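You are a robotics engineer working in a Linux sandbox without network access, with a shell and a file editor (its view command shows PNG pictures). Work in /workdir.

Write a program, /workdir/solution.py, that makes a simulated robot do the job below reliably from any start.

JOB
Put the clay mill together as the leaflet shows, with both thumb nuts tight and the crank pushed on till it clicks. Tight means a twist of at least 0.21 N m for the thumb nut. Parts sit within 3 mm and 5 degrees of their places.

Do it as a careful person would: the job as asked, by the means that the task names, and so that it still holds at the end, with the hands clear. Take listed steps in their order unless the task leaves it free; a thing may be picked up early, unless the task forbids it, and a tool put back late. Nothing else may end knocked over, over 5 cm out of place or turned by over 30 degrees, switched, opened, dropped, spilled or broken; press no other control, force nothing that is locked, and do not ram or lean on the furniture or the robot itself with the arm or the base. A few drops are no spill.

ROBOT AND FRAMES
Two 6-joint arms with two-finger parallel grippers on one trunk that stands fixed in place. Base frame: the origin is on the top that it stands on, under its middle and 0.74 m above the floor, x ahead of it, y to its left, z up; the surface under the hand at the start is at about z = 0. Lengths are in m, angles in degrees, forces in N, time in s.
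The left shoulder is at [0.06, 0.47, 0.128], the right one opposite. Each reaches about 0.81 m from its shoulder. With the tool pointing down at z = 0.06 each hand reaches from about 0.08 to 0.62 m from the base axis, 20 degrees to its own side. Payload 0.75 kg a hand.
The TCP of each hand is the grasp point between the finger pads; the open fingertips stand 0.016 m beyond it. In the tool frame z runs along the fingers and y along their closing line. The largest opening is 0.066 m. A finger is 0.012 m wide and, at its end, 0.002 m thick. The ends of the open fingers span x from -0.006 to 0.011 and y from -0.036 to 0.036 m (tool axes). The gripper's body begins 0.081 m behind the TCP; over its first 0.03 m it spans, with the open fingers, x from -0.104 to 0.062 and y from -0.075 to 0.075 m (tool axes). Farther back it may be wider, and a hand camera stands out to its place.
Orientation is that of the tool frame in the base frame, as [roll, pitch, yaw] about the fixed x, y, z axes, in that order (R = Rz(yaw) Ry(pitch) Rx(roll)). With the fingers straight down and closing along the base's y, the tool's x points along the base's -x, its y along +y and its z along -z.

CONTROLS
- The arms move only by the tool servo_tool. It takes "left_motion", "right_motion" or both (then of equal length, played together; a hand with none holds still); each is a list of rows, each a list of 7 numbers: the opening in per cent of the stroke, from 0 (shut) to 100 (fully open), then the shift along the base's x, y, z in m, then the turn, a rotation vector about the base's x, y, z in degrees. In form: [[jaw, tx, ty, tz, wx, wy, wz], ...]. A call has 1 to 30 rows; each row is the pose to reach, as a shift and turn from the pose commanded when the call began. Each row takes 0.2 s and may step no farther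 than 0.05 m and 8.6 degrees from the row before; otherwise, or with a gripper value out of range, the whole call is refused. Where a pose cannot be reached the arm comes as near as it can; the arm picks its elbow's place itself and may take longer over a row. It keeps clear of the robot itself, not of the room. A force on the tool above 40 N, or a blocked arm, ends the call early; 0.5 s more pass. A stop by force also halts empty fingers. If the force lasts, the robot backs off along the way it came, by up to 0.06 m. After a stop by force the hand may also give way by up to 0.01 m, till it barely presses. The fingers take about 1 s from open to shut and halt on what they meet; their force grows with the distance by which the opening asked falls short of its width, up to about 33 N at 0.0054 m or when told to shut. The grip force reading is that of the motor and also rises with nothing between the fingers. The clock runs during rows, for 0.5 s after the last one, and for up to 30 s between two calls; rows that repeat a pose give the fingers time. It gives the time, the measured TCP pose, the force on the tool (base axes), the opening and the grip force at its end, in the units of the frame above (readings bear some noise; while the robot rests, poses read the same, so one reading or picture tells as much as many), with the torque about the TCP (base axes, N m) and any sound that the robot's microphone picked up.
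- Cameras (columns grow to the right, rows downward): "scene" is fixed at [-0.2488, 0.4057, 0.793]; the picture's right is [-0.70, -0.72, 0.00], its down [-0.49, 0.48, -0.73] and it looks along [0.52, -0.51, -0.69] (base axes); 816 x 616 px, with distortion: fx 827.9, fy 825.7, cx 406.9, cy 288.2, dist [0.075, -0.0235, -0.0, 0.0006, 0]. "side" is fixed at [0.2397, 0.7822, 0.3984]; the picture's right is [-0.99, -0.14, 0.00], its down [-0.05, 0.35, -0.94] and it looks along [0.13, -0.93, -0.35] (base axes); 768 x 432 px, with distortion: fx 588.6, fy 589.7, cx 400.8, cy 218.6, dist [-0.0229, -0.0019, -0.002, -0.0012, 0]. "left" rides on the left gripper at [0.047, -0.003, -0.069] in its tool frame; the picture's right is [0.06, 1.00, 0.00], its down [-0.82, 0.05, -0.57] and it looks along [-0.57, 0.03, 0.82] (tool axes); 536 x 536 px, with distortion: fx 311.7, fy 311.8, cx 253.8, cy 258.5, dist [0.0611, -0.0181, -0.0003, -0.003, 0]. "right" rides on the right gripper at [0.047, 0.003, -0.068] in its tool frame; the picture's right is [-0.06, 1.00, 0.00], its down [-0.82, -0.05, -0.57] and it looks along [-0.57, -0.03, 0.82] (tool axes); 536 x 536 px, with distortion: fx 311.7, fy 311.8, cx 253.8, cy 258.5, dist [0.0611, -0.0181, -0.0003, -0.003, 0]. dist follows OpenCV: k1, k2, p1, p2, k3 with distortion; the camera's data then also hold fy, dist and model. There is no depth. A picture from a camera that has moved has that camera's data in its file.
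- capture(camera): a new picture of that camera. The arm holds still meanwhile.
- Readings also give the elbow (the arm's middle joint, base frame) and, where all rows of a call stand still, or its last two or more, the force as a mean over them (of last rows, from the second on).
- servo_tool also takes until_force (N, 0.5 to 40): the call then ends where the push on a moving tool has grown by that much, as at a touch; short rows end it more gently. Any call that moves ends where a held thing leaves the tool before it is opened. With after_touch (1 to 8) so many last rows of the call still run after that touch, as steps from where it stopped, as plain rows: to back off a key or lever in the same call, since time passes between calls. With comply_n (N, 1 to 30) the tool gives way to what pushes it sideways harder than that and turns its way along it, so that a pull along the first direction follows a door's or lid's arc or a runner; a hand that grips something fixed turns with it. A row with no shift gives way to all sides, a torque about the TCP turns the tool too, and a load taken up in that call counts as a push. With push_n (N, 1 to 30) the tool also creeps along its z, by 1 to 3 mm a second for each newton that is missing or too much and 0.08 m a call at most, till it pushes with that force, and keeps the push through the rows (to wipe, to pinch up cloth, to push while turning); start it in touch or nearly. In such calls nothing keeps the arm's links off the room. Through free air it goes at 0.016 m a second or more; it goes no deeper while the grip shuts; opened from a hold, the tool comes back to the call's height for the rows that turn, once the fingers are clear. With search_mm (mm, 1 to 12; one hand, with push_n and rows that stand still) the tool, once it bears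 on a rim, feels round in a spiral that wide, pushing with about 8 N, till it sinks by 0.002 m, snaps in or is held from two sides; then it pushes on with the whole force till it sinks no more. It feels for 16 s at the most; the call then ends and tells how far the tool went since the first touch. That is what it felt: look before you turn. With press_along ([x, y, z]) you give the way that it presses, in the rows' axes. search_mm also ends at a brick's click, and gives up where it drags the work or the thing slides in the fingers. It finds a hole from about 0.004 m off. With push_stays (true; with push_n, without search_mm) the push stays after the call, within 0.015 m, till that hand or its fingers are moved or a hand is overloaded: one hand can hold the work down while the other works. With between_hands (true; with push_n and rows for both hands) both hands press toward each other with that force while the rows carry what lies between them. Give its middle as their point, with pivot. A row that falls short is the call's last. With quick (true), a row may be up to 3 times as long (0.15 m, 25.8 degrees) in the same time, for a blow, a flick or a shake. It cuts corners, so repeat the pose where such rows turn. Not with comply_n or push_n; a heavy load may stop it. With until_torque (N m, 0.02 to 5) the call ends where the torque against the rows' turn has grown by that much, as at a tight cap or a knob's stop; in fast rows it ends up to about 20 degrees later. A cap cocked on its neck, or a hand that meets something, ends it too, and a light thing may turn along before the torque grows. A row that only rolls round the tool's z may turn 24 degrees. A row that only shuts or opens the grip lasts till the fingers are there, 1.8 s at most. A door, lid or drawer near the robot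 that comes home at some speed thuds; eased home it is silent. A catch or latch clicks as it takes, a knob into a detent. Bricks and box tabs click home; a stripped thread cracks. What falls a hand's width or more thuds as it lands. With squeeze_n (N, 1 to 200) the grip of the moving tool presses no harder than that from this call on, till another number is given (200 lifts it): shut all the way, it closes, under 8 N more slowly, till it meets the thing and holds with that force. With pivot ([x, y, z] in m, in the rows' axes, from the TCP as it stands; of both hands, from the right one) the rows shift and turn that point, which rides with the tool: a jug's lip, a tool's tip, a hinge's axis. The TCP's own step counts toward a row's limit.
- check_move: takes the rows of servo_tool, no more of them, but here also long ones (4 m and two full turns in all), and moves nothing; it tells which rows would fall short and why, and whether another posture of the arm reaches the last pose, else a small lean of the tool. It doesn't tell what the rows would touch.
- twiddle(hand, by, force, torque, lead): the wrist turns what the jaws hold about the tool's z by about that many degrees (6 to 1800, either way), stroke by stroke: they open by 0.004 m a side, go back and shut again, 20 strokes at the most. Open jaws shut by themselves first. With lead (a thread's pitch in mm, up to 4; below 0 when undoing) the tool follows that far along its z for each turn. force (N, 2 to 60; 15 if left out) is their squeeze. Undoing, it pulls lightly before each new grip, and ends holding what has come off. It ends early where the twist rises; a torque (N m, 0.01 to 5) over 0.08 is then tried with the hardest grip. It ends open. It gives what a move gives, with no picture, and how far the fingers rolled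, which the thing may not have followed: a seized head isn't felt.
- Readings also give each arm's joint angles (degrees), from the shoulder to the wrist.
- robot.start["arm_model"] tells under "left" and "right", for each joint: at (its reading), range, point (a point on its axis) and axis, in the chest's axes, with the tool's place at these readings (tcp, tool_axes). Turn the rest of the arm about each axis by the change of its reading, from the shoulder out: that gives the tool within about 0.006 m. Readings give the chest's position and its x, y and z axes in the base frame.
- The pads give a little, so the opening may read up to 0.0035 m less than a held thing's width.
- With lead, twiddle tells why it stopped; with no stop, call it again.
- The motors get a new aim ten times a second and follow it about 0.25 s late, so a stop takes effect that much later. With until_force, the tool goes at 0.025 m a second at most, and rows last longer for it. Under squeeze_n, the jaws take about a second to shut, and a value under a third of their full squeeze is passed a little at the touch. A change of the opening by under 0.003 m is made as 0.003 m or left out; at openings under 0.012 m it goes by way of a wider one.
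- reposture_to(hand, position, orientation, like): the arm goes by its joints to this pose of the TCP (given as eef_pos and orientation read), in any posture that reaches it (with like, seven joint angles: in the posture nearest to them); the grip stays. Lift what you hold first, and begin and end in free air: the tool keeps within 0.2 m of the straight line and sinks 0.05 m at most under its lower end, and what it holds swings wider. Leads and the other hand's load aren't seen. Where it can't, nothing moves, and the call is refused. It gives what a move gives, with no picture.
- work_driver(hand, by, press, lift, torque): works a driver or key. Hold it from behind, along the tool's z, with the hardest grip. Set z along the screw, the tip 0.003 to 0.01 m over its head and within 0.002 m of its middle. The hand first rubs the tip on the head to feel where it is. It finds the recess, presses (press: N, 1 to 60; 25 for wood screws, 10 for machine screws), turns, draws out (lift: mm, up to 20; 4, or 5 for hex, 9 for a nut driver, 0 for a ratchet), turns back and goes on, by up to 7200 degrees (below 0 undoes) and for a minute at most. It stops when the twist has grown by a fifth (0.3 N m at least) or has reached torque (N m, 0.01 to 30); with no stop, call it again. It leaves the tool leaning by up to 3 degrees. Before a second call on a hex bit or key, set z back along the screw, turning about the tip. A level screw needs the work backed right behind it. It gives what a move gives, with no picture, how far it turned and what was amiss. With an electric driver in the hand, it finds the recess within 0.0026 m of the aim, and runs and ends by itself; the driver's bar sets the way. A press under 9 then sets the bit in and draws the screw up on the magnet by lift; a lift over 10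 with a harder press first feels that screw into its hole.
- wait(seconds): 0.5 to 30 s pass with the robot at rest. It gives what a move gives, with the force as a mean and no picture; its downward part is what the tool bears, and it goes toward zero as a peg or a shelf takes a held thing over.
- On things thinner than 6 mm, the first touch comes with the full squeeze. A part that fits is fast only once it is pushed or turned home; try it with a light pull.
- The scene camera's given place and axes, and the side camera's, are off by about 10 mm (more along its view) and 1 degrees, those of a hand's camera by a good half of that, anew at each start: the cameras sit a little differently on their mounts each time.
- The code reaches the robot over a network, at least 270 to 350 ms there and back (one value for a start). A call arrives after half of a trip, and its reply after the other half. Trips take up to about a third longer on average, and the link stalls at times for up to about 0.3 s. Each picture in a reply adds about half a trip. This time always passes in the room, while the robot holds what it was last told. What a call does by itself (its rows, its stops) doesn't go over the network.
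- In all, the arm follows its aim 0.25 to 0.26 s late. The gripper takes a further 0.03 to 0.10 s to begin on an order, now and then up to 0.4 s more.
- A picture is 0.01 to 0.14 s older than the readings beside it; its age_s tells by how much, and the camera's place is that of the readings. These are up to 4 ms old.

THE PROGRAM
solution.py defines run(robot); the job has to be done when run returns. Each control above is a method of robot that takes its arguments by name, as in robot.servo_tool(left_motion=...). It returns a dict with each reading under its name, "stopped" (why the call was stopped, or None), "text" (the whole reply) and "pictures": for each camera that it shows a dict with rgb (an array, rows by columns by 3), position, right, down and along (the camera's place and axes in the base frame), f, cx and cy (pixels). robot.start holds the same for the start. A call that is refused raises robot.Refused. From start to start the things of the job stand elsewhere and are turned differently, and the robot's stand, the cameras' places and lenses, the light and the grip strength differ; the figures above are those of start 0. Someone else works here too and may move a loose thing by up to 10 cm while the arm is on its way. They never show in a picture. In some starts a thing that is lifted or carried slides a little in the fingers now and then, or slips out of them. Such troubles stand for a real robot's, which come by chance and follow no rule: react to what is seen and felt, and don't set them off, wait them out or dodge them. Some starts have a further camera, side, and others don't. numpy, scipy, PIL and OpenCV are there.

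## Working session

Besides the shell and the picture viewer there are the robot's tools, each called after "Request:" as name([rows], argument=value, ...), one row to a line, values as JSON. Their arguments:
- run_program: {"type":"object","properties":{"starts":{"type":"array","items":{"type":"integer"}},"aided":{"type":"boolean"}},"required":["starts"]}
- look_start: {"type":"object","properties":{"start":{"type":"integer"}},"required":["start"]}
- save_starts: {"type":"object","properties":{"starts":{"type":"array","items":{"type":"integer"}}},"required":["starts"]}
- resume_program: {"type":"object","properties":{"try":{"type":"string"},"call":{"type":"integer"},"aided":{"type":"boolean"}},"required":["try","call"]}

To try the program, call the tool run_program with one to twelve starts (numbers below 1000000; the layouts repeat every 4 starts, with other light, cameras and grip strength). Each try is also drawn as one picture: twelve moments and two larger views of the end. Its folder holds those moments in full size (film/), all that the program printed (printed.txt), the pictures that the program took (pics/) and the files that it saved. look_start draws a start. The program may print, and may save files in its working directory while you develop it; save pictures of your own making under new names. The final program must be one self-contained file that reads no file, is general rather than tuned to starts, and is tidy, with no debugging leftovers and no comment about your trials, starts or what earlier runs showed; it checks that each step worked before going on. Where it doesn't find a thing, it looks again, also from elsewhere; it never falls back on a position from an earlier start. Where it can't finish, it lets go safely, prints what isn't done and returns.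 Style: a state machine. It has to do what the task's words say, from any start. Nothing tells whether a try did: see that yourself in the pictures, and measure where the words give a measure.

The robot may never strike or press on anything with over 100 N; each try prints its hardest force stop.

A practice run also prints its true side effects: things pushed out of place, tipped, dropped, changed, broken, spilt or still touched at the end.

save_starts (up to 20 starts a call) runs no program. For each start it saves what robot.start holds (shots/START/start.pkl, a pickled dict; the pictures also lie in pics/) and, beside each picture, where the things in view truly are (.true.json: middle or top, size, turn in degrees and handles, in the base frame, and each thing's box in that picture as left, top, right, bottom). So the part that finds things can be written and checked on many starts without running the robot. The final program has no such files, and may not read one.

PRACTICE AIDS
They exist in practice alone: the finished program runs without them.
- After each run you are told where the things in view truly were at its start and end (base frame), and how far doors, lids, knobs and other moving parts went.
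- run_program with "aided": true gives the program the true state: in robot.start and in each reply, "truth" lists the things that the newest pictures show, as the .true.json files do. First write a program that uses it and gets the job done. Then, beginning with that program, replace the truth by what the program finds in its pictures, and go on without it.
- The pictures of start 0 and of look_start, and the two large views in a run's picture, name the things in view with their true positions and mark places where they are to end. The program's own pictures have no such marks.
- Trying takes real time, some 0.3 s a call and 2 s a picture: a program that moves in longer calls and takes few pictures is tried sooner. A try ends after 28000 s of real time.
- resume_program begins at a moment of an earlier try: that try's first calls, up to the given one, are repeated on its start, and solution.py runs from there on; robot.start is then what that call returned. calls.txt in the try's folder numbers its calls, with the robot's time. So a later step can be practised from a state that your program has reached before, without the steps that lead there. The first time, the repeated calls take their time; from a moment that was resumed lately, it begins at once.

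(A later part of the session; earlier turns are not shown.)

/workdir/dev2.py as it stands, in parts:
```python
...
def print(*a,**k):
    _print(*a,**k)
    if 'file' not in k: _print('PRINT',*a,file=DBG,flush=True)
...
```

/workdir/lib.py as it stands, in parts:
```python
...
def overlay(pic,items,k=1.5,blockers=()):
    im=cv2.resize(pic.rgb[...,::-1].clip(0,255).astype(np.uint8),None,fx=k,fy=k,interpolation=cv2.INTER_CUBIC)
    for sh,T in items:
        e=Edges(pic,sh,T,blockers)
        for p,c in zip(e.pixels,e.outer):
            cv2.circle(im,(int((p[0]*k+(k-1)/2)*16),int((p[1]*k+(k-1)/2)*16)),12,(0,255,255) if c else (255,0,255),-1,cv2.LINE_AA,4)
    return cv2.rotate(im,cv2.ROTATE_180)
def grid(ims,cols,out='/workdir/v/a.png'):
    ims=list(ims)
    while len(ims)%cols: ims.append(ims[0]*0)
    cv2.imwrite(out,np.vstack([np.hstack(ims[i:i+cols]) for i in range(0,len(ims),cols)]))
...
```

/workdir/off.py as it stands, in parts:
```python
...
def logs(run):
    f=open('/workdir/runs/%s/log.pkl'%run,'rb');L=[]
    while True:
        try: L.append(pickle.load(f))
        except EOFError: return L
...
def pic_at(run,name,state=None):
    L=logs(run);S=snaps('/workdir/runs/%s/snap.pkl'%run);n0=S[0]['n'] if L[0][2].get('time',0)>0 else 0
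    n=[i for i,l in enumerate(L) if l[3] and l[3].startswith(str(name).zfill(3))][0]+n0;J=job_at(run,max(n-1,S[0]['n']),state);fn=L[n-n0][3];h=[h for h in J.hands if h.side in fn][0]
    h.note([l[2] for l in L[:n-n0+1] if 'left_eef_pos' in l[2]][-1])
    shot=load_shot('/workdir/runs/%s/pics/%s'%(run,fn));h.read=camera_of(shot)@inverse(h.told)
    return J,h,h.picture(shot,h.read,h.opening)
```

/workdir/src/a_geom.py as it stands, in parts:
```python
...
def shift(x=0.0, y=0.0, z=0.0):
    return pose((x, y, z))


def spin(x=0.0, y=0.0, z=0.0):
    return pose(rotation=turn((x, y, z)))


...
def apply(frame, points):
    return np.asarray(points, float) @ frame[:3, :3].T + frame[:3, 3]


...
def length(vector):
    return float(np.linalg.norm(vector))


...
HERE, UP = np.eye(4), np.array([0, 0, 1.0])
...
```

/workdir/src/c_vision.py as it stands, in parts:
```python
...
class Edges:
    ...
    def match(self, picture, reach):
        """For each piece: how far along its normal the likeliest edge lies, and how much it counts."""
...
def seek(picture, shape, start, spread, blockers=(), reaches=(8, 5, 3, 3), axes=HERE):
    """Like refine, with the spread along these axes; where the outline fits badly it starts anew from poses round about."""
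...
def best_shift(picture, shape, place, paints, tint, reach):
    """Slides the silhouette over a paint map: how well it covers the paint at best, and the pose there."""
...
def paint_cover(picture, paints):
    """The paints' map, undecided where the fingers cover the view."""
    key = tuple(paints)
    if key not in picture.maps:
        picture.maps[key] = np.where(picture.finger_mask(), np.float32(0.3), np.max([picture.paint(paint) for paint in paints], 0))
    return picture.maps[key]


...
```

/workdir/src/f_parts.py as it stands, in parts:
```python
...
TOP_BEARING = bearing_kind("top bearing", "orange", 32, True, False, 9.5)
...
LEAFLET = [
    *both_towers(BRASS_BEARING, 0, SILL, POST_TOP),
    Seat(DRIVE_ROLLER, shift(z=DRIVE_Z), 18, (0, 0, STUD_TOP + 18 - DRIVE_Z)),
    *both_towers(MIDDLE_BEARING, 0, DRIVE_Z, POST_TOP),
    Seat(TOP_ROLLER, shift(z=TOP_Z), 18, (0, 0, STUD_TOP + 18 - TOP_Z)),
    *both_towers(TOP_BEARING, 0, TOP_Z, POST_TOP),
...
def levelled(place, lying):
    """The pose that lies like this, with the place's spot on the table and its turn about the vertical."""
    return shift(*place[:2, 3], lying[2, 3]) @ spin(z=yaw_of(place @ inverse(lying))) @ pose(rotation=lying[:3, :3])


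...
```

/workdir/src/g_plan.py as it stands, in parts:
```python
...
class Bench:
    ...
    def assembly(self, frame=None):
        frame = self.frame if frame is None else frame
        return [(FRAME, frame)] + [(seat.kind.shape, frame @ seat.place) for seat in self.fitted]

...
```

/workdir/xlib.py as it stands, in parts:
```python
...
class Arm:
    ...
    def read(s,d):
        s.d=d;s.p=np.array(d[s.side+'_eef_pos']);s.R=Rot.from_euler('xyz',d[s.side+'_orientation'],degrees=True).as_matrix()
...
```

```bash
cd /workdir && cat > g5.py <<'E'
from off import *
run=sys.argv[1];L=logs(run);side=sys.argv[2]
for i in range(int(sys.argv[3]),int(sys.argv[4])+1):
    n,kw,d,fn=L[i];m=kw.get(side+'_motion')
    print(i,n,fn or '',len(m) if m else '',np.round(np.array(m[-1])*[1,1e3,1e3,1e3,1,1,1],1) if m else '', np.array(d.get(side+'_eef_pos',[0]))*1000,d.get(side+'_orientation'),d.get(side+'_contact_force'),d.get(side+'_joint angles'),d.get(side+'_elbow'),(d.get('stopped') or '')[:60])
E
python g5.py 021_start111 right 1060 1068; python g5.py 021_start134 left 832 842;python g5.py 021_start134 left 1012 1022;  python g5.py 021_start134 right 1021 1021
```

```text
1060 servo_tool  12 [ 0.   1.2 -1.3 -0.2 -0.   0.   0. ] [231.2 -69.1 115.6] [178.9, 24.7, 178.2] [-14.1, -2.3, 10.8] [77.6, 13.8, 0.0, 97.3, -26.5, 65.4, 89.7] [0.088, -0.3438, 0.405] 
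1061 servo_tool  12 [ 0.   1.1 -1.1 -1.4 -0.   0.   0. ] [231.2 -69.1 115.4] [178.8, 24.6, 178.2] [-14.9, 0.4, 13.6] [77.6, 13.7, 0.0, 97.4, -26.5, 65.2, 89.6] [0.088, -0.3438, 0.405] 
1062 servo_tool  12 [ 0.   1.1 -1.1  0.9 -0.   0.  -0. ] [231.2 -69.3 115.4] [178.9, 24.6, 178.4] [-14.5, 1.4, 12.4] [77.6, 13.7, 0.0, 97.5, -26.4, 65.2, 89.3] [0.088, -0.3438, 0.405] 
1063 servo_tool  4 [ 0.   0.  -0.   3.9 -0.  -0.  -0. ] [231.2 -69.4 115.5] [178.9, 24.5, 178.4] [-12.2, 1.9, 6.0] [77.6, 13.7, 0.0, 97.5, -26.4, 65.2, 89.3] [0.088, -0.3438, 0.405] 
1064 servo_tool  3 [ 0.   0.  -0.   1.6 -0.  -0.  -0. ] [231.  -69.8 115.6] [179.3, 24.5, 179.1] [-12.2, 1.5, 4.1] [77.5, 13.7, 0.0, 97.4, -26.3, 65.4, 88.7] [0.088, -0.3438, 0.405] 
1065 wait    [231.  -70.  115.6] [179.4, 24.5, 179.1] [-12.2, 2.5, 3.0] [77.5, 13.7, 0.0, 97.4, -26.3, 65.5, 88.6] [0.088, -0.3438, 0.405] 
1066 servo_tool  6 [ 0.   0.  -0.   9.5 -0.  -0.  -0. ] [231.1 -74.  116.8] [-179.1, 24.0, 179.8] [-11.4, 0.0, -2.9] [77.3, 13.7, 0.0, 97.0, -25.8, 67.0, 87.4] [0.088, -0.3438, 0.405] 
1067 servo_tool  8 [  0.  -21.8   0.1  13.4   0.1  -0.1  -0. ] [230.6 -78.3 122.1] [-177.9, 24.5, 179.3] [-1.0, 11.0, -8.3] [77.6, 13.4, 0.0, 96.6, -26.2, 69.1, 87.9] [0.0869, -0.3459, 0.4061] 
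1068 wait    [230.5 -78.2 126.5] [-178.4, 24.7, 178.9] [-2.3, 9.3, -6.2] [77.7, 13.0, 0.0, 96.4, -26.3, 69.4, 88.2] [0.087, -0.3482, 0.4069] 
832 check_move  8 [100.   21.8  15.3  -8.5 -25.6  45.2 107.4] [0] None None None None 
833 check_move  7 [100.   24.3  34.1  40.  -25.5  45.3 107.2] [0] None None None None 
834 check_move  7 [100.   26.9  53.   88.5 -25.4  45.4 106.9] [0] None None None None 
835 check_move  4 [100.  -15.   12.2 -16.8  14.5 -21.6 -54.8] [0] None None None None 
836 servo_tool  7 [100.   -0.8  -0.2  63.2  -0.    0.   -0.4] [310.7  29.2 189.8] [-160.3, -12.8, -119.5] [0.5, -0.6, -2.9] [60.2, 13.8, 0.0, 82.3, 0.5, 60.5, 122.7] [0.1242, 0.358, 0.405] 
837 servo_tool  6 [100.   11.1   3.4  23.5  -2.6  -1.7   1.3] [320.5  32.1 213.5] [-157.9, -14.3, -119.2] [0.6, -2.0, -2.7] [59.0, 12.3, 0.0, 80.8, 0.8, 60.8, 122.3] [0.1231, 0.366, 0.4089] 
838 servo_tool  15 [100.  -14.   12.7  -0.2  13.9 -22.  -54.6] [308.3  43.2 218.8] [-157.1, 8.4, -175.3] [2.2, -1.9, -1.3] [58.5, 10.3, 0.0, 81.9, 3.6, 63.7, 60.6] [0.119, 0.3739, 0.4131] 
839 servo_tool  3 [100.   -1.8   1.6  -5.5   0.6  -2.3   0.6] [306.4  45.  213.5] [-157.5, 10.7, -175.4] [3.6, -6.4, 1.5] [59.6, 9.5, 0.0, 84.2, 0.8, 61.5, 61.8] [0.1151, 0.3771, 0.4142] 
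840 servo_tool  8 [100.    1.1  -0.  -80.2   0.1  -0.1   1.1] [303.7  36.5 175.6] [-152.4, 13.4, -174.3] [-1.7, -0.8, 29.1] [60.7, 8.6, 0.0, 94.5, -0.3, 46.5, 63.2] [0.1111, 0.3791, 0.4159] 
841 servo_tool  6 [100.    3.8   8.5 -42.3   4.8   3.1   1.1] [303.7  36.1 175.9] [-152.5, 13.7, -174.3] [0.1, 0.6, -0.6] [60.9, 8.6, 0.0, 94.4, -0.6, 46.4, 63.4] [0.1111, 0.3791, 0.4159] stopped in row 4 (left hand): the force on the tool passed i
842 wait    [303.6  36.1 176. ] [-152.5, 13.7, -174.3] [-0.7, 1.7, -0.7] [60.9, 8.7, 0.0, 94.4, -0.6, 46.5, 63.5] [0.1111, 0.3791, 0.4159] 
1012 capture 1082_left   [0] None None None None 
1013 check_move  8 [100.   19.   14.7  -4.2 -25.7  44.1 106.9] [0] None None None None 
1014 check_move  8 [100.   21.5  33.5  44.3 -25.7  44.2 106.7] [0] None None None None 
1015 check_move  7 [100.   24.1  52.3  92.8 -25.6  44.3 106.4] [0] None None None None 
1016 check_move  4 [100.  -17.8  11.5 -12.5  13.9 -21.6 -55.8] [0] None None None None 
1017 servo_tool  8 [100.   -0.8  -0.2  67.5  -0.    0.   -0.4] [317.3  30.7 190.1] [-161.0, -12.3, -118.6] [1.7, -0.6, -3.9] [59.5, 14.7, 0.0, 80.7, 0.3, 62.0, 122.8] [0.1281, 0.3549, 0.403] 
1018 servo_tool  6 [100.    7.3   2.6  23.2  -2.7  -1.7   1.3] [322.   31.4 213.3] [-158.3, -13.7, -118.5] [1.1, -1.5, -2.4] [59.1, 13.0, 0.0, 79.6, 0.1, 62.0, 123.2] [0.1239, 0.3621, 0.407] 
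1019 servo_tool  15 [100.  -15.5  13.4  -0.   13.3 -21.7 -55.3] [308.1  44.4 218.9] [-157.0, 8.5, -175.2] [3.0, -4.6, -0.3] [58.5, 10.0, 0.0, 82.3, 3.5, 63.4, 60.6] [0.1181, 0.3761, 0.4129] 
1020 servo_tool  3 [100.   -1.6   0.4  -5.6   0.7  -2.2   0.6] [307.8  45.3 214.3] [-157.2, 10.8, -175.0] [3.2, -6.3, 1.3] [59.5, 9.4, 0.0, 84.3, 0.8, 61.3, 62.0] [0.1149, 0.3769, 0.4142] 
1021 servo_tool  8 [100.   -0.3  -0.3 -81.    0.4   0.    0.8] [306.6  49.5 187.4] [-153.9, 12.7, -173.6] [-1.3, 3.2, -1.1] [59.7, 7.1, 0.0, 93.6, -0.2, 50.4, 63.2] [0.109, 0.387, 0.4178] stopped in row 7 (left hand): the force on the tool passed i
1022 wait    [306.3  49.8 187.5] [-154.1, 12.7, -173.7] [-2.4, 3.6, -2.2] [59.7, 7.1, 0.0, 93.6, -0.1, 50.6, 63.1] [0.109, 0.387, 0.4178] 
1021 servo_tool    [ 278.  -395.5  286.1] [177.0, 0.6, 178.1] [-0.3, 0.5, -0.1] [16.5, -24.3, 0.0, 102.9, 2.7, 99.9, 18.9] [-0.006, -0.49, 0.4261] stopped in row 7 (left hand): the force on the tool passed i
```

```bash
cd /workdir && cat > g6.py <<'E'
from off import *
ims=[]
for run,n,paint in (('021_start134','716','orange'),('021_start134','767','orange'),('021_start134','959','orange'),('021_start28','577','white')):
    J,h,p=pic_at(run,n)
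    a=overlay(p,[],0.8);b=cv2.rotate(cv2.resize(cv2.applyColorMap((p.paint(paint)*255).astype(np.uint8),cv2.COLORMAP_JET),a.shape[:2]),cv2.ROTATE_180)
    ims+=[a,b]
grid(ims,4)
E
python g6.py; for s in 134 30; do grep -B8 "something is in the way" runs/021_start$s/debug.txt | cut -c1-170; done; for s in 134 29 30; do grep -B5 -A12 "doesn't lie where" runs/021_start$s/debug.txt | grep -v '!!check'| cut -c1-150; echo; done
```

```text
APPROACH n=278 t=662 brass bearing (left) left
  again 327_left GRASP [192.68 128.05  11.  ] 158.82 score 0.72
GRASP n=282 t=674 brass bearing (left) left
  there 330_left [192.55 127.62  11.  ] 158.96 support 0.82
  hold 339_left 0.95 0.89 open 35.3 [-1.15 -0.49 -0.89  0.05 -0.5   0.88]
SET_DOWN n=293 t=701 brass bearing (left) left
  hold 343_left 0.94 0.9 open 35.3 [-1.23 -0.53 -0.75  0.21 -0.5   0.97]
  feed to -1.0 -> 5.52 n 301 [ 0.19 -0.47  5.52  0.2  -0.16  0.14] F [0.8 0.7 3.7]
PRINT Setback at brass bearing (left), in SET_DOWN: something is in the way of putting it down
APPROACH n=150 t=371 brass bearing (left) left
  again 189_left GRASP [193.45 128.91  11.  ] 159.09 score 0.7
GRASP n=154 t=383 brass bearing (left) left
  there 192_left [193.13 128.41  11.  ] 159.09 support 0.93
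  hold 200_left 0.95 0.88 open 35.5 [-2.73 -0.07 -0.13 -0.12 -0.42  1.01]
SET_DOWN n=164 t=405 brass bearing (left) left
  hold 204_left 0.96 0.89 open 35.5 [-2.83 -0.01 -0.01 -0.24 -0.52  0.99]
  feed to -1.0 -> 7.18 n 172 [ 0.82 -0.66  7.18 -0.2   0.12  0.39] F [0.1 3.9 3.7]
PRINT Setback at brass bearing (left), in SET_DOWN: something is in the way of putting it down
CHOOSE n=100 t=258 brass bearing (right) left
  chose 0.2s right [140.  42.  11.] ease 34.96 lean 0.0 yaw 120 w 27 spot []
APPROACH n=104 t=267 brass bearing (right) right
  again 136_right GRASP [139.14  46.06  11.  ] -59.28 score 0.59
GRASP n=108 t=278 brass bearing (right) right
PRINT Setback at brass bearing (right), in GRASP: it doesn't lie where it was seen
RECOVER n=111 t=282 brass bearing (right) right
SURVEY n=114 t=288 brass bearing (right) right
  examine 10s 190_right brass be [176.   9.  11.] 126 0.46 -> brass be [175.   9.  11.] 125 0.55
CHOOSE n=156 t=367 brass bearing (right) right
  chose 3.6s right [175.   9.  11.] ease 13.47 lean 15.0 yaw 36 w 35.8 spot [(array([140.,  20.]), array([0., 0., 1.]))]

CHOOSE n=430 t=1114 top bearing (right) right
  chose 1.5s left [283. 373.  16.] ease 15.02 lean 0.0 yaw 10 w 27 spot [(array([140., -20.]), array([0., 0., 1.]))]
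APPROACH n=438 t=1132 top bearing (right) left
  again 496_left GRASP [283.33 371.37  16.  ] 9.34 score 0.73
GRASP n=442 t=1139 top bearing (right) left
PRINT Setback at top bearing (right), in GRASP: it doesn't lie where it was seen
RECOVER n=444 t=1142 top bearing (right) left
SURVEY n=447 t=1148 top bearing (right) left

CHOOSE n=279 t=700 middle bearing (right) right
  chose 1.8s left [213. 235.  19.] ease 14.77 lean 0.0 yaw -14 w 27 spot [(array([140., -40.]), array([0., 0., 1.]))]
APPROACH n=287 t=718 middle bearing (right) left
  again 337_left GRASP [212.16 232.97  19.  ] -14.45 score 0.97
GRASP n=290 t=724 middle bearing (right) left
PRINT Setback at middle bearing (right), in GRASP: it doesn't lie where it was seen
RECOVER n=292 t=727 middle bearing (right) left
SURVEY n=294 t=730 middle bearing (right) left
```

View /workdir/v/a.png

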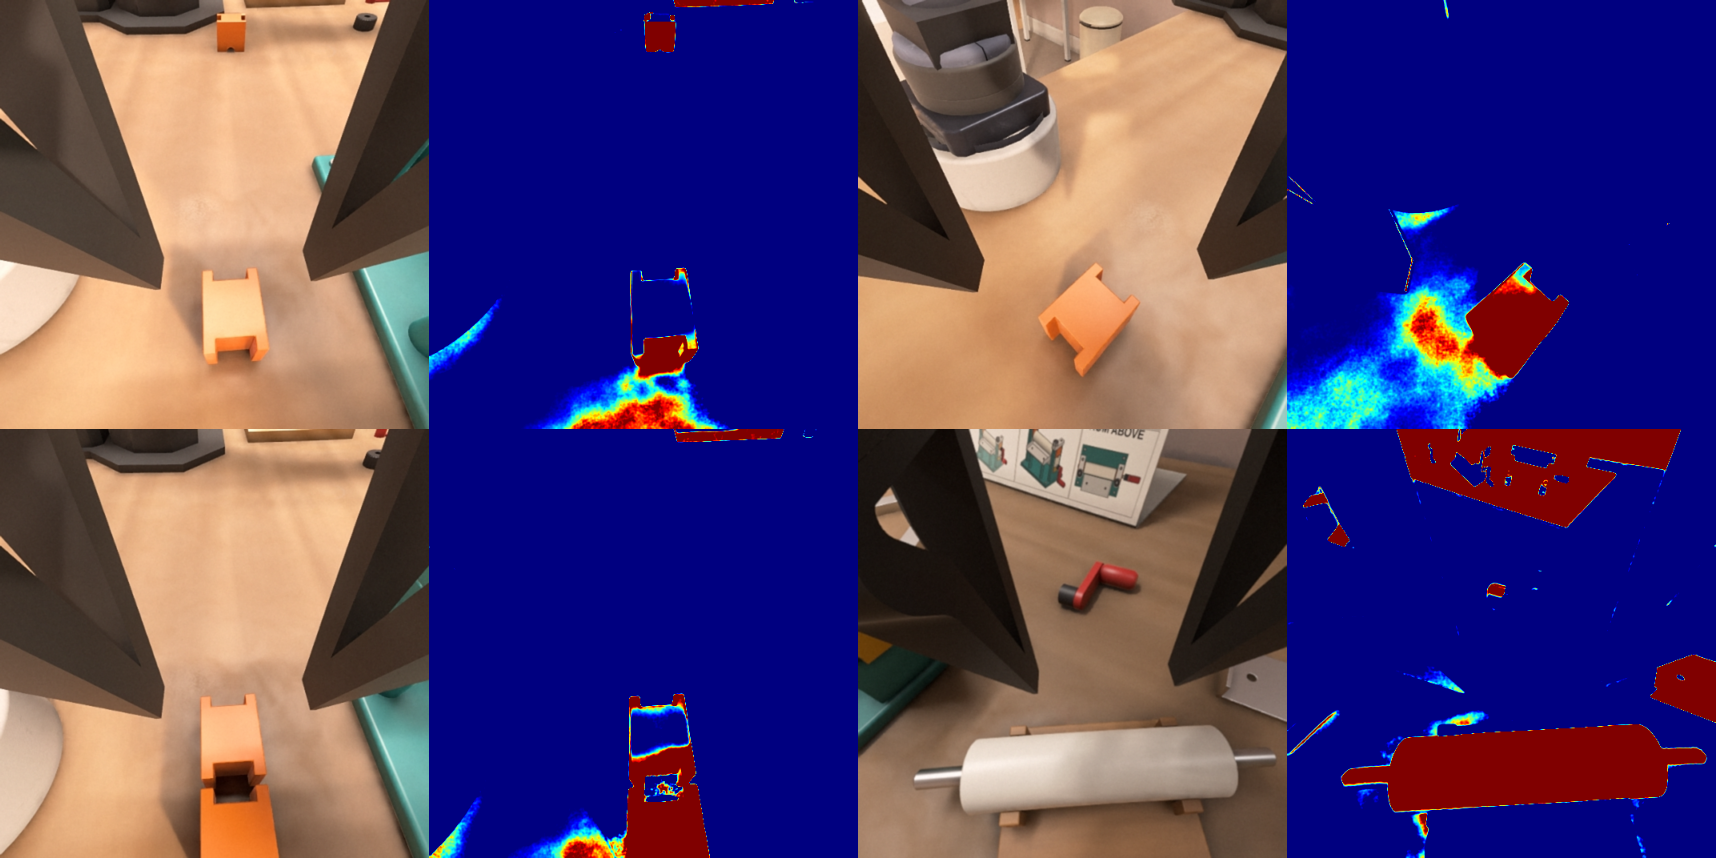

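```bash
cd /workdir && cat > g7.py <<'E'
from off import *
import re
run,name,key=sys.argv[1:4]
L=logs(run);dbg=open('runs/%s/debug.txt'%run).read().split('\n')
fy=-110 if int(run.split('start')[1])%4==0 else -10
seat=[s for s in LEAFLET if s.name==key][0];c0=apply(shift(280,fy)@seat.place,seat.kind.shape.middle)
tr={l[3]:min([t for t in l[2].get('truth',[]) if t['name']==name],key=lambda t:length(np.array(t['centre'])*1000-c0),default=None) for l in L if l[3]}
on=False
for i,x in enumerate(dbg):
    if re.match('[A-Z_]+ n=',x): on=x.startswith(('INSERT','VERIFY')) and key in x
    if on and x.startswith('  hold'):
        fn=x.split()[1];t=tr.get(fn)
        if t: print(' ',fn,'true',np.round(np.array(t['centre'])*1000-c0,1),t['yaw'],t.get('tilt'),'| est',dbg[i+1].split('off')[-1][:48],'| hold',x.split(None,2)[2],'|',dbg[i+1][8:18])
    if on and x.startswith(('  feed','  lined')): print('      ',x[2:])
E
python g7.py 021_start125 'bridge bar' 'bridge bar (left)' | cut -c1-210; python g7.py 021_start31 'top roller' 'top roller' | cut -c1-210
python - <<'E'
import cv2,numpy as np
for n,pts in (('716',[(243,150),(243,120),(243,250),(330,150),(150,130)]),('959',[(243,130),(243,30),(243,250),(150,130)])):
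    im=cv2.imread('/workdir/runs/021_start134/pics/%s_right.png'%n)[...,::-1]
    print([im[y-3:y+3,x-3:x+3].mean((0,1)).round().tolist() for x,y in pts])
E
```

```text
  801_left true [-3.  -1.  28.1] -90.0 0 | est  [-0.84 -1.02 27.28  0.4   0.93 -0.01] | hold 0.8 0.86 open 20.9 [-0.96  0.26 -0.62 -0.04  0.82  0.45] | 0.77 0.16 
       lined [0. 0.] [ 0.2  -0.09 26.4  -0.29 -0.15  0.14] [ 1.2 -1.1 -1.3]
       feed to 16.1 -> 20.86 n 748 [-0.67 -0.38 20.86 -1.19 -0.54  0.13] F [-0.6  1.4  4.5]
  814_left true [-4.   1.  29.1] -90.0 1 | est  [-1.32  1.27 27.84 -0.33 -1.19  0.21] | hold 0.76 0.86 open 20.9 [-1.12  0.33 -0.04 -0.34 -0.12  0.41] | 0.49 0.17 
       lined [0. 0.] [ 0.26 -0.02 25.52  0.1   0.12  0.08] [-0.3  0.5 -1.1]
       feed to 16.1 -> 19.68 n 763 [-0.11  0.21 19.68 -0.7  -0.28  0.09] F [ 1.3 -0.8  4.4]
  829_left true [-4.   2.  29.1] -90.0 1 | est  [-1.51  2.06 28.45 -0.08  1.58  0.18] | hold 0.79 0.86 open 20.9 [-1.    0.34 -0.63 -0.44  1.42  0.39] | 0.63 0.17 
       lined [1. 0.] [ 0.98  0.31 22.23  0.29  0.26 -0.17] [ 1.2 -1.  -0.3]
       feed to 16.1 -> 20.46 n 777 [-0.39  0.08 20.46 -0.71 -0.43 -0.09] F [-1.6  1.7  4.7]
  844_left true [-3.   2.  28.1] -90.0 1 | est  [-0.33  2.3  27.04  0.06  0.26  0.04] | hold 0.75 0.86 open 20.9 [-1.11  0.39 -0.41 -0.57  1.67  0.38] | 0.45 0.16 
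       lined [-1.  0.] [-0.97  0.22 23.09  0.32  0.1   0.04] [ 0.1  0.7 -1.7]
       feed to 16.1 -> 20.34 n 787 [-0.2   0.82 20.34 -0.58 -0.39 -0.08] F [-1.1  0.9  3.8]
  854_left true [-5.   2.  30.1] -90.0 1 | est  [-2.72  1.92 28.86 -0.16 -0.21  0.07] | hold 0.74 0.86 open 20.9 [-0.63  0.35 -0.84 -0.56  1.6   0.35] | 0.44 0.17 
       lined [0. 1.] [ 1.5   0.5  22.61  0.12  0.13  0.46] [ 2.5 -2.8  0.4]
       feed to 16.1 -> 19.53 n 819 [ 0.27  0.14 19.53 -1.59 -0.65  0.11] F [-3.3  4.   3.9]
  887_left true [-4.   3.  27.1] -90.0 3 | est  [-0.69  3.24 25.98 -0.71  5.28  0.42] | hold 0.75 0.85 open 20.9 [-1.29  0.24 -1.02 -0.56  7.01  0.08] | 0.42 0.17 
       lined [ 0. -1.] [ 0.29 -0.88 25.48  0.13  0.03 -0.14] [ 0.5 -0.8 -1. ]
       feed to 16.1 -> 21.44 n 833 [-0.07  0.07 21.44 -1.26 -0.66  0.09] F [-1.4  2.3  3.6]
  942_left true [-4.   0.  31.1] -90.0 0 | est  [-1.57  0.25 30.27  0.24 -0.12 -0.09] | hold 0.76 0.86 open 20.9 [-1.22  0.34  1.2  -0.42 -0.09  0.37] | 0.81 0.18 
       lined [0. 0.] [ 0.13 -0.15 22.83  0.16  0.24 -0.15] [ 3.1 -3.  -0.2]
       feed to 16.1 -> 19.94 n 886 [ 0.25  0.16 19.94 -1.45 -0.64 -0.25] F [-3.   2.8  6.3]
  956_left true [-3.   2.  28.1] -90.0 3 | est  [-0.39  2.19 27.19 -0.67  5.58  0.03] | hold 0.79 0.85 open 20.9 [-1.85  0.32  1.75 -0.49  5.66  0.08] | 0.65 0.18 
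       lined [0. 0.] [ 0.15  0.65 24.2   0.06  0.   -0.15] [ 0.9 -3.  -1.1]
       feed to 16.1 -> 21.06 n 904 [ 0.15 -0.49 21.06 -1.44 -0.78 -0.1 ] F [-0.9  3.6  4.6]
  974_left true [-5.   2.  28.1] -90.0 3 | est  [-1.54  2.43 27.27 -0.68  0.02  0.14] | hold 0.74 0.85 open 20.9 [-1.46  0.3   1.47 -0.56  6.08  0.01] | 0.72 0.09 
       lined [1.7 0. ] [ 1.47  0.06 21.41  0.17  0.11 -0.06] [ 0.6  0.2 -1.7]
       feed to 16.1 -> 15.69 n 915 [ 1.55  0.61 15.69 -0.43 -0.09  0.38] F [ 0.5 -2.1  3. ]
       feed to 0.3 -> 0.07 n 919 [ 1.7   0.44  0.07 -0.93 -0.38  0.06] F [ 1.3 -3.8  6.6]
  413_right true [ 0. -1. 27.] 15.0 90 | est  [-0.33 -0.86 30.21  0.42  0.22 -0.13] | hold 0.76 0.54 open 35.4 [-0.28  0.22 -4.05  0.03  0.05  0.05] | 0.94 0.19 
       lined [0. 0.] [-0.86  0.4  23.34  0.25 -0.15 -0.07] [ 1.   1.9 -2.1]
       feed to 13.0 -> 12.34 n 370 [-0.05 -0.03 12.34  0.35 -0.16 -0.23] F [ 0.7 -0.8  1.3]
       feed to 0.3 -> 2.94 n 376 [ 0.92  1.    2.94  0.64 -0.48  0.01] F [ 1.3  1.2 11.8]
  429_right true [ 0.  0. 22.] -11.0 89 | est   hold 430_right 0.77 0.53 open 35.4 [-0.28  0.2 | hold 0.75 0.53 open 35.4 [-0.28  0.23 -4.34  0.04  0.36 -0.03] | 30_right 0
  430_right true [ 0.  0. 22.] -11.0 89 | est  [-0.26 -0.18 25.3  -0.62 -0.15  0.04] | hold 0.77 0.53 open 35.4 [-0.28  0.23 -4.35  0.05  0.36 -0.03] | 0.94 0.2 f
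       lined [0. 0.] [-1.18  0.29 21.91 -0.26 -0.06  0.01] [ 1.   1.4 -2.6]
       feed to 13.0 -> 12.51 n 386 [ 0.23 -0.85 12.51 -0.15 -0.07 -0.04] F [-1.4 -1.5 -0.8]
       feed to 0.3 -> 3.01 n 395 [ 1.01  0.91  3.01  0.73 -0.52 -0.02] F [0.5 2.5 7.3]
  449_right true [ 0. -1. 20.] -10.0 89 | est   hold 450_right 0.76 0.53 open 35.4 [-0.27  0.2 | hold 0.76 0.53 open 35.4 [-0.28  0.24 -4.64  0.08  0.67  0.01] | 50_right 0
  450_right true [ 0. -1. 20.] -9.0 89 | est  [-0.1  -0.42 22.92 -0.67 -0.22 -0.08] | hold 0.76 0.53 open 35.4 [-0.27  0.23 -4.64  0.1   0.67  0.01] | 0.92 0.2 f
       lined [1. 0.] [ 0.74  0.05 22.05  0.04  0.05  0.05] [ 1.2  3.6 -2.6]
       feed to 13.0 -> 11.75 n 404 [ 0.04 -0.48 11.75  0.14  0.04 -0.11] F [-1.9 -4.2 -0.9]
       feed to 0.3 -> 2.87 n 411 [-0.    1.07  2.86  0.74 -0.09 -0.07] F [-1.   0.4  9.8]
  466_right true [ 0.  0. 20.] -12.0 89 | est   hold 467_right 0.76 0.54 open 35.4 [-0.27  0.2 | hold 0.76 0.53 open 35.4 [-0.27  0.23 -4.89  0.06  1.2   0.03] | 67_right 0
  467_right true [ 0.  0. 20.] -11.0 89 | est  [ 0.07 -0.19 23.45 -0.78  0.29  0.02] | hold 0.76 0.54 open 35.4 [-0.27  0.24 -4.89  0.06  1.2   0.03] | 0.91 0.2 f
       lined [-1.  0.] [-1.33 -0.15 20.45  0.01  0.08 -0.02] [ 1.1  1.9 -4.4]
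       feed to 13.0 -> 12.04 n 421 [ 0.79 -0.49 12.05  0.4  -0.14 -0.08] F [0.7 2.9 2. ]
       feed to 0.3 -> 2.94 n 431 [ 1.57  0.66  2.94  1.27 -0.69 -0.07] F [0.7 3.1 7.1]
  488_right true [ 0.  0. 24.] -2.0 90 | est   hold 489_right 0.76 0.53 open 35.4 [-0.27  0.2 | hold 0.76 0.53 open 35.4 [-0.27  0.24 -5.11  0.06  1.98  0.01] | 89_right 0
  489_right true [ 0.  0. 25.] -1.0 90 | est  [ 0.39  0.46 27.76 -0.17 -0.4   0.15] | hold 0.76 0.53 open 35.4 [-0.27  0.24 -5.11  0.05  1.97  0.01] | 0.94 0.19 
       lined [0. 1.] [ 0.61  0.23 23.61  0.15 -0.07  0.09] [-1.4 -4.  -3. ]
       feed to 13.0 -> 12.52 n 443 [-0.08 -0.21 12.52  0.24 -0.08  0.03] F [-0.1  0.6  1.2]
       feed to 0.3 -> 12.22 n 448 [ 0.33 -0.2  12.22  0.35 -0.08  0.12] F [ 2.   6.3 10. ]
  505_right true [ 0.  0. 22.] 48.0 95 | est   hold 506_right 0.74 0.57 open 35.4 [-2.07  0.2 | hold 0.75 0.57 open 35.4 [-0.27  0.25 -5.26  0.01 -3.28 -0.05] | 06_right 0
  506_right true [ 0.  1. 22.] 48.0 95 | est  [ 0.03  2.62 25.46  5.15  0.14  0.27] | hold 0.74 0.57 open 35.4 [-2.07  0.25 -5.36 -0.02 -3.31 -0.05] | 0.94 0.18 
       lined [ 0. -1.] [ 0.6  -1.33 23.5   0.02  0.08  0.26] [ 0.5  2.2 -1.1]
       feed to 13.0 -> 12.11 n 460 [-0.1   1.55 12.11  0.41 -0.24  0.41] F [1.9 5.5 9.1]
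       feed to 0.3 -> 2.32 n 470 [ 0.32  1.98  2.32  0.6  -0.34  0.27] F [1.9 3.5 7.3]
[[255.0, 216.0, 161.0], [254.0, 216.0, 158.0], [244.0, 195.0, 158.0], [241.0, 182.0, 134.0], [206.0, 163.0, 135.0]]
[[254.0, 173.0, 118.0], [244.0, 120.0, 34.0], [237.0, 191.0, 153.0], [187.0, 142.0, 111.0]]
```

```bash
cd /workdir && cat > g8.py <<'E'
from off import *
for n in ('716','765','767','840','959'):
    try: J,h,p=pic_at('021_start134',n)
    except Exception as e: print(n,'none');continue
    K=TOP_BEARING;pl=shift(140,-40 if n!='959' else 2)@spin(z=90)
    f=seek(p,K.shape,pl,[6,6,.7,.4,.4,9],J.bench.assembly(),(10,6,4,3),levelled(pl,HERE))
    print(n,round(f.support,2),round(f.shown,2),f.place[:3,3],best_shift(p,K.shape,f.place,K.paints,paint_cover(p,K.paints),1)[0])
    for d in ((60,0),(0,70),(-50,-50),(20,-80)):
        q=shift(*d)@pl;f=seek(p,K.shape,q,[6,6,.7,.4,.4,9],J.bench.assembly(),(10,6,4,3),levelled(q,HERE));print('    empty',round(f.support,2),round(f.shown,2),end='')
    print()
E
python g8.py; grep -h "  again" runs/021_*/debug.txt runs/017_*/debug.txt | awk '{print $3,$NF}' | sort -k2 -n | awk '$2<0.45' | uniq -c | head -40;  grep -h "  there" runs/021_*/debug.txt | awk '{print $NF}' | sort -n | head -12 | tr '\n' ' '
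```

```text
716 0.25 1.0 [140.35 -39.51   0.16] 0.09915658831596375
    empty 0.01 0.89    empty 0.0 1.0    empty 0.0 0.2    empty 0.0 0.0
765 none
767 0.87 1.0 [140.08 -37.79   0.49] 0.7805667519569397
    empty 0.0 0.31    empty 0.0 0.78    empty 0.0 0.77    empty 0.0 0.0
840 0.81 1.0 [140.07 -37.6    0.73] 0.6202070713043213
    empty 0.01 0.32    empty 0.0 0.74    empty 0.0 0.76    empty 0.0 0.0
959 0.88 1.0 [140.1    2.81   0.77] 0.42661207914352417
    empty 0.01 0.78    empty 0.0 1.0    empty 0.0 0.32    empty 0.0 0.0
      1 SURVEY 0.11
     33 SURVEY 0.17
      1 SURVEY 0.19
      1 GRASP 0.31
      1 GRASP 0.36
      1 GRASP 0.37
      1 GRASP 0.38
      1 GRASP 0.39
      2 GRASP 0.4
      1 GRASP 0.41
      2 GRASP 0.42
      1 GRASP 0.43
      4 GRASP 0.44
0.17 0.25 0.28 0.36 0.4 0.4 0.45 0.48 0.5 0.53 0.54 0.54 
```

```bash
cd /workdir && cp -r src bak/src_021 && cat ed.py && cat > e1.py <<'E'
from ed import sub
H,F,G,E,C='h_job','f_parts','g_plan','e_hand','c_vision'
import inspect;print(inspect.getsource(sub))
E
python e1.py; cat dry.py | head -70; cat b5.py b6.py | head -80
```

```text
def sub(f,a,b):
    f='/workdir/src/'+f if '/' not in f else f
    s=open(f).read(); assert s.count(a)==1,(f,a,s.count(a)); open(f,'w').write(s.replace(a,b))
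def sub(f,a,b):
    f='/workdir/src/'+f if '/' not in f else f
    s=open(f).read(); assert s.count(a)==1,(f,a,s.count(a)); open(f,'w').write(s.replace(a,b))

from lib import *
import t7
from t7 import bench_for
G=t7.__dict__
def play(h,tools,**o):
    for t in tools:
        if not h.reaches(t,-8): h.reply=dict(stopped='dry reach %s'%h.joints(t));return False
    h.read=h.reading(tools[-1]);return True
def grip(h,o,**k): h.jaw=100*o/WIDEST;h.opening=o if o else J.move.hold.width-0.5;return True
Hand.play=play;Hand.grip=grip;Hand.rest=lambda h,*a:None;Hand.look=lambda h:None;Hand.can_follow=lambda h,w:True
import lib;lib.match_part=lambda p,k,l,s,b,r,close:Part(k,l,1,s);Job.last_look=lambda j:True;Job.check_hold=lambda j,p:None;Job.sight=lambda j:None
def feed(j,home,out,idle,goal,*a):
    d=j.distance(home,out);g=max(goal-0.1,0);j.hand.play([shift(*((g-d)*out))@j.hand.tool]);return g
Job.feed=feed;Job.start_thread=lambda j:True;
def tighten(j): j.tight=True;return State.RELEASE
Job.tighten=tighten
click=Job.click
def click_(j): j.hand.clicked=True;click(j);return j.straighten()
Job.click=click_
Job.check_seat=lambda j,p,s:(np.zeros(6),Fit(HERE,support=1,shown=1));Job.survey=lambda j:(print('   lost',j.todo[0].name),State.FINISH)[1]
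ch=Job.choose
def choose(j):
    o=ch(j)
    if o is State.APPROACH: j.count+=1;j.txt.append('%s%s%s'%(j.move.hand.side[0],'*' if j.move.hold not in j.move.part.kind.holds else '',j.move.spots[0][:2,3].astype(int).tolist() if j.move.spots else ''))
    return o
Job.choose=choose
def shuffle(B,rng):
    parts=B.loose;B.loose=[];B.frame=shift(*rng.uniform(-12,12,2))@B.frame@spin(z=rng.uniform(-6,6));B.bare[:]=True
    for p in sorted(parts,key=lambda p:p.kind not in LARGE):
        for i in range(200):
            T=shift(*rng.uniform(-1,1,2)*(30 if p.kind.holds is ROLLER_HOLDS else 70))@p.place@spin(z=rng.uniform(-30,30))
            if 100<T[0,3]<520 and clearance(apply(T,p.kind.skin),B.obstacles(),30)>24: break
        else: T=p.place
        p.place=T;B.loose.append(p)
for a in sys.argv[1:]:
    run,_,seed=a.partition(':');t=time.time()
    J,B=bench_for('runs/008_start'+run);J.count=0;J.txt=[]
    if seed: shuffle(B,np.random.default_rng(int(seed)))
    for h in J.hands: h.read=h.reading(view_of(h,PARKED));h.force=np.zeros(3)
    J.run(State.CHOOSE);print(a,J.count,'%.0fs'%(time.time()-t),' '.join(J.txt) if not seed else '')
from ds import *
def far(run):
    J,tr,P=first_pictures(run);b=Bench(J.hands,J.bench.frame);S=[q for p in P for q in b.spot(p,False)]
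    got=b.likeliest(S,0.3);res=[]
    for q in got:
        d,T=min([(length(apply(T,q.kind.shape.middle)[:2]-q.middle[:2]),T) for n,T in tr if n==q.kind.name],key=lambda x:x[0])
        res.append((run,q.kind.name,q.score,d,wrapped(yaw_of(q.place)-yaw_of(T),q.kind.period if q.kind is not NUT else 1)))
    b.loose=got;return res,[k.name for k in b.missing()]
def near(run):
    J,C=close_pictures(run);rng=np.random.default_rng(1);res=[]
    for how,part,p in C:
        k=part.kind;T=shift(*rng.normal(0,2,2))@part.place@spin(z=rng.normal(0,2))
        if how=='hover':
            q=match_part(p,k,T,apply(T,k.shape.middle),J.bench.things(part),60,close=True)
            res.append((run,p.name,how,k.name,q.score if q else 0,(inverse(part.place)@q.place)[:2,3] if q else np.array([99,99]),wrapped(yaw_of(q.place)-yaw_of(part.place),k.period) if q else 0));last=q
        elif last:
            spread=[2,0.05,1,0.2,0.2,1] if k.rolls else [2,2,0.7,0.4,0.4,3];f=seek(p,k.shape,last.place,spread,axes=levelled(last.place,HERE))
            res.append((run,p.name,how,k.name,f.support,(inverse(part.place)@f.place)[:2,3],wrapped(yaw_of(f.place)-yaw_of(part.place),k.period)))
    return res
if __name__=='__main__':
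    k=int(sys.argv[1]);pickle.dump(([far(r) for r in (HARD+EASY)[k::2]] if 'f' in sys.argv[2] else [],[x for r in HARD[k::2] for x in near(r)] if 'n' in sys.argv[2] else []),open('b5_%d.pkl'%k,'wb'))
import pickle,numpy as np
np.set_printoptions(precision=2,suppress=True,linewidth=200)
A,B=[pickle.load(open('b5_%d.pkl'%k,'rb')) for k in (0,1)];F=A[0]+B[0];N=A[1]+B[1]
print('missing',[(f[0][0][0],f[1]) for f in F if f[1]]);F=[x for f in F for x in f[0]]
for k in dict.fromkeys(x[1] for x in F):
    X=[x for x in F if x[1]==k];print('%-15s'%k,'far score',np.percentile([x[2] for x in X],[0,10,50,100]),'d',np.percentile([x[3] for x in X],[50,90]),'bad',[(x[0][4:],round(x[2],2),round(x[3]),round(x[4])) for x in X if x[3]>8 or abs(x[4])>10])
for how in('hover','near'):
  for k in dict.fromkeys(x[3] for x in N):
    X=[x for x in N if x[3]==k and x[2]==how];e=np.array([x[5] for x in X]);g=np.abs(e).max(1)<4
    print('%-5s %-15s'%(how,k),len(X),np.percentile([x[4] for x in X],[0,10,50,100]),'err',e[g].mean(0),e[g].std(0),'bad',[(x[0][9:],x[1][:3],round(x[4],2),x[5].round(),round(x[6])) for x in X if np.abs(x[5]).max()>4 or (abs(x[6])>5 and 'nut' not in k)])
```

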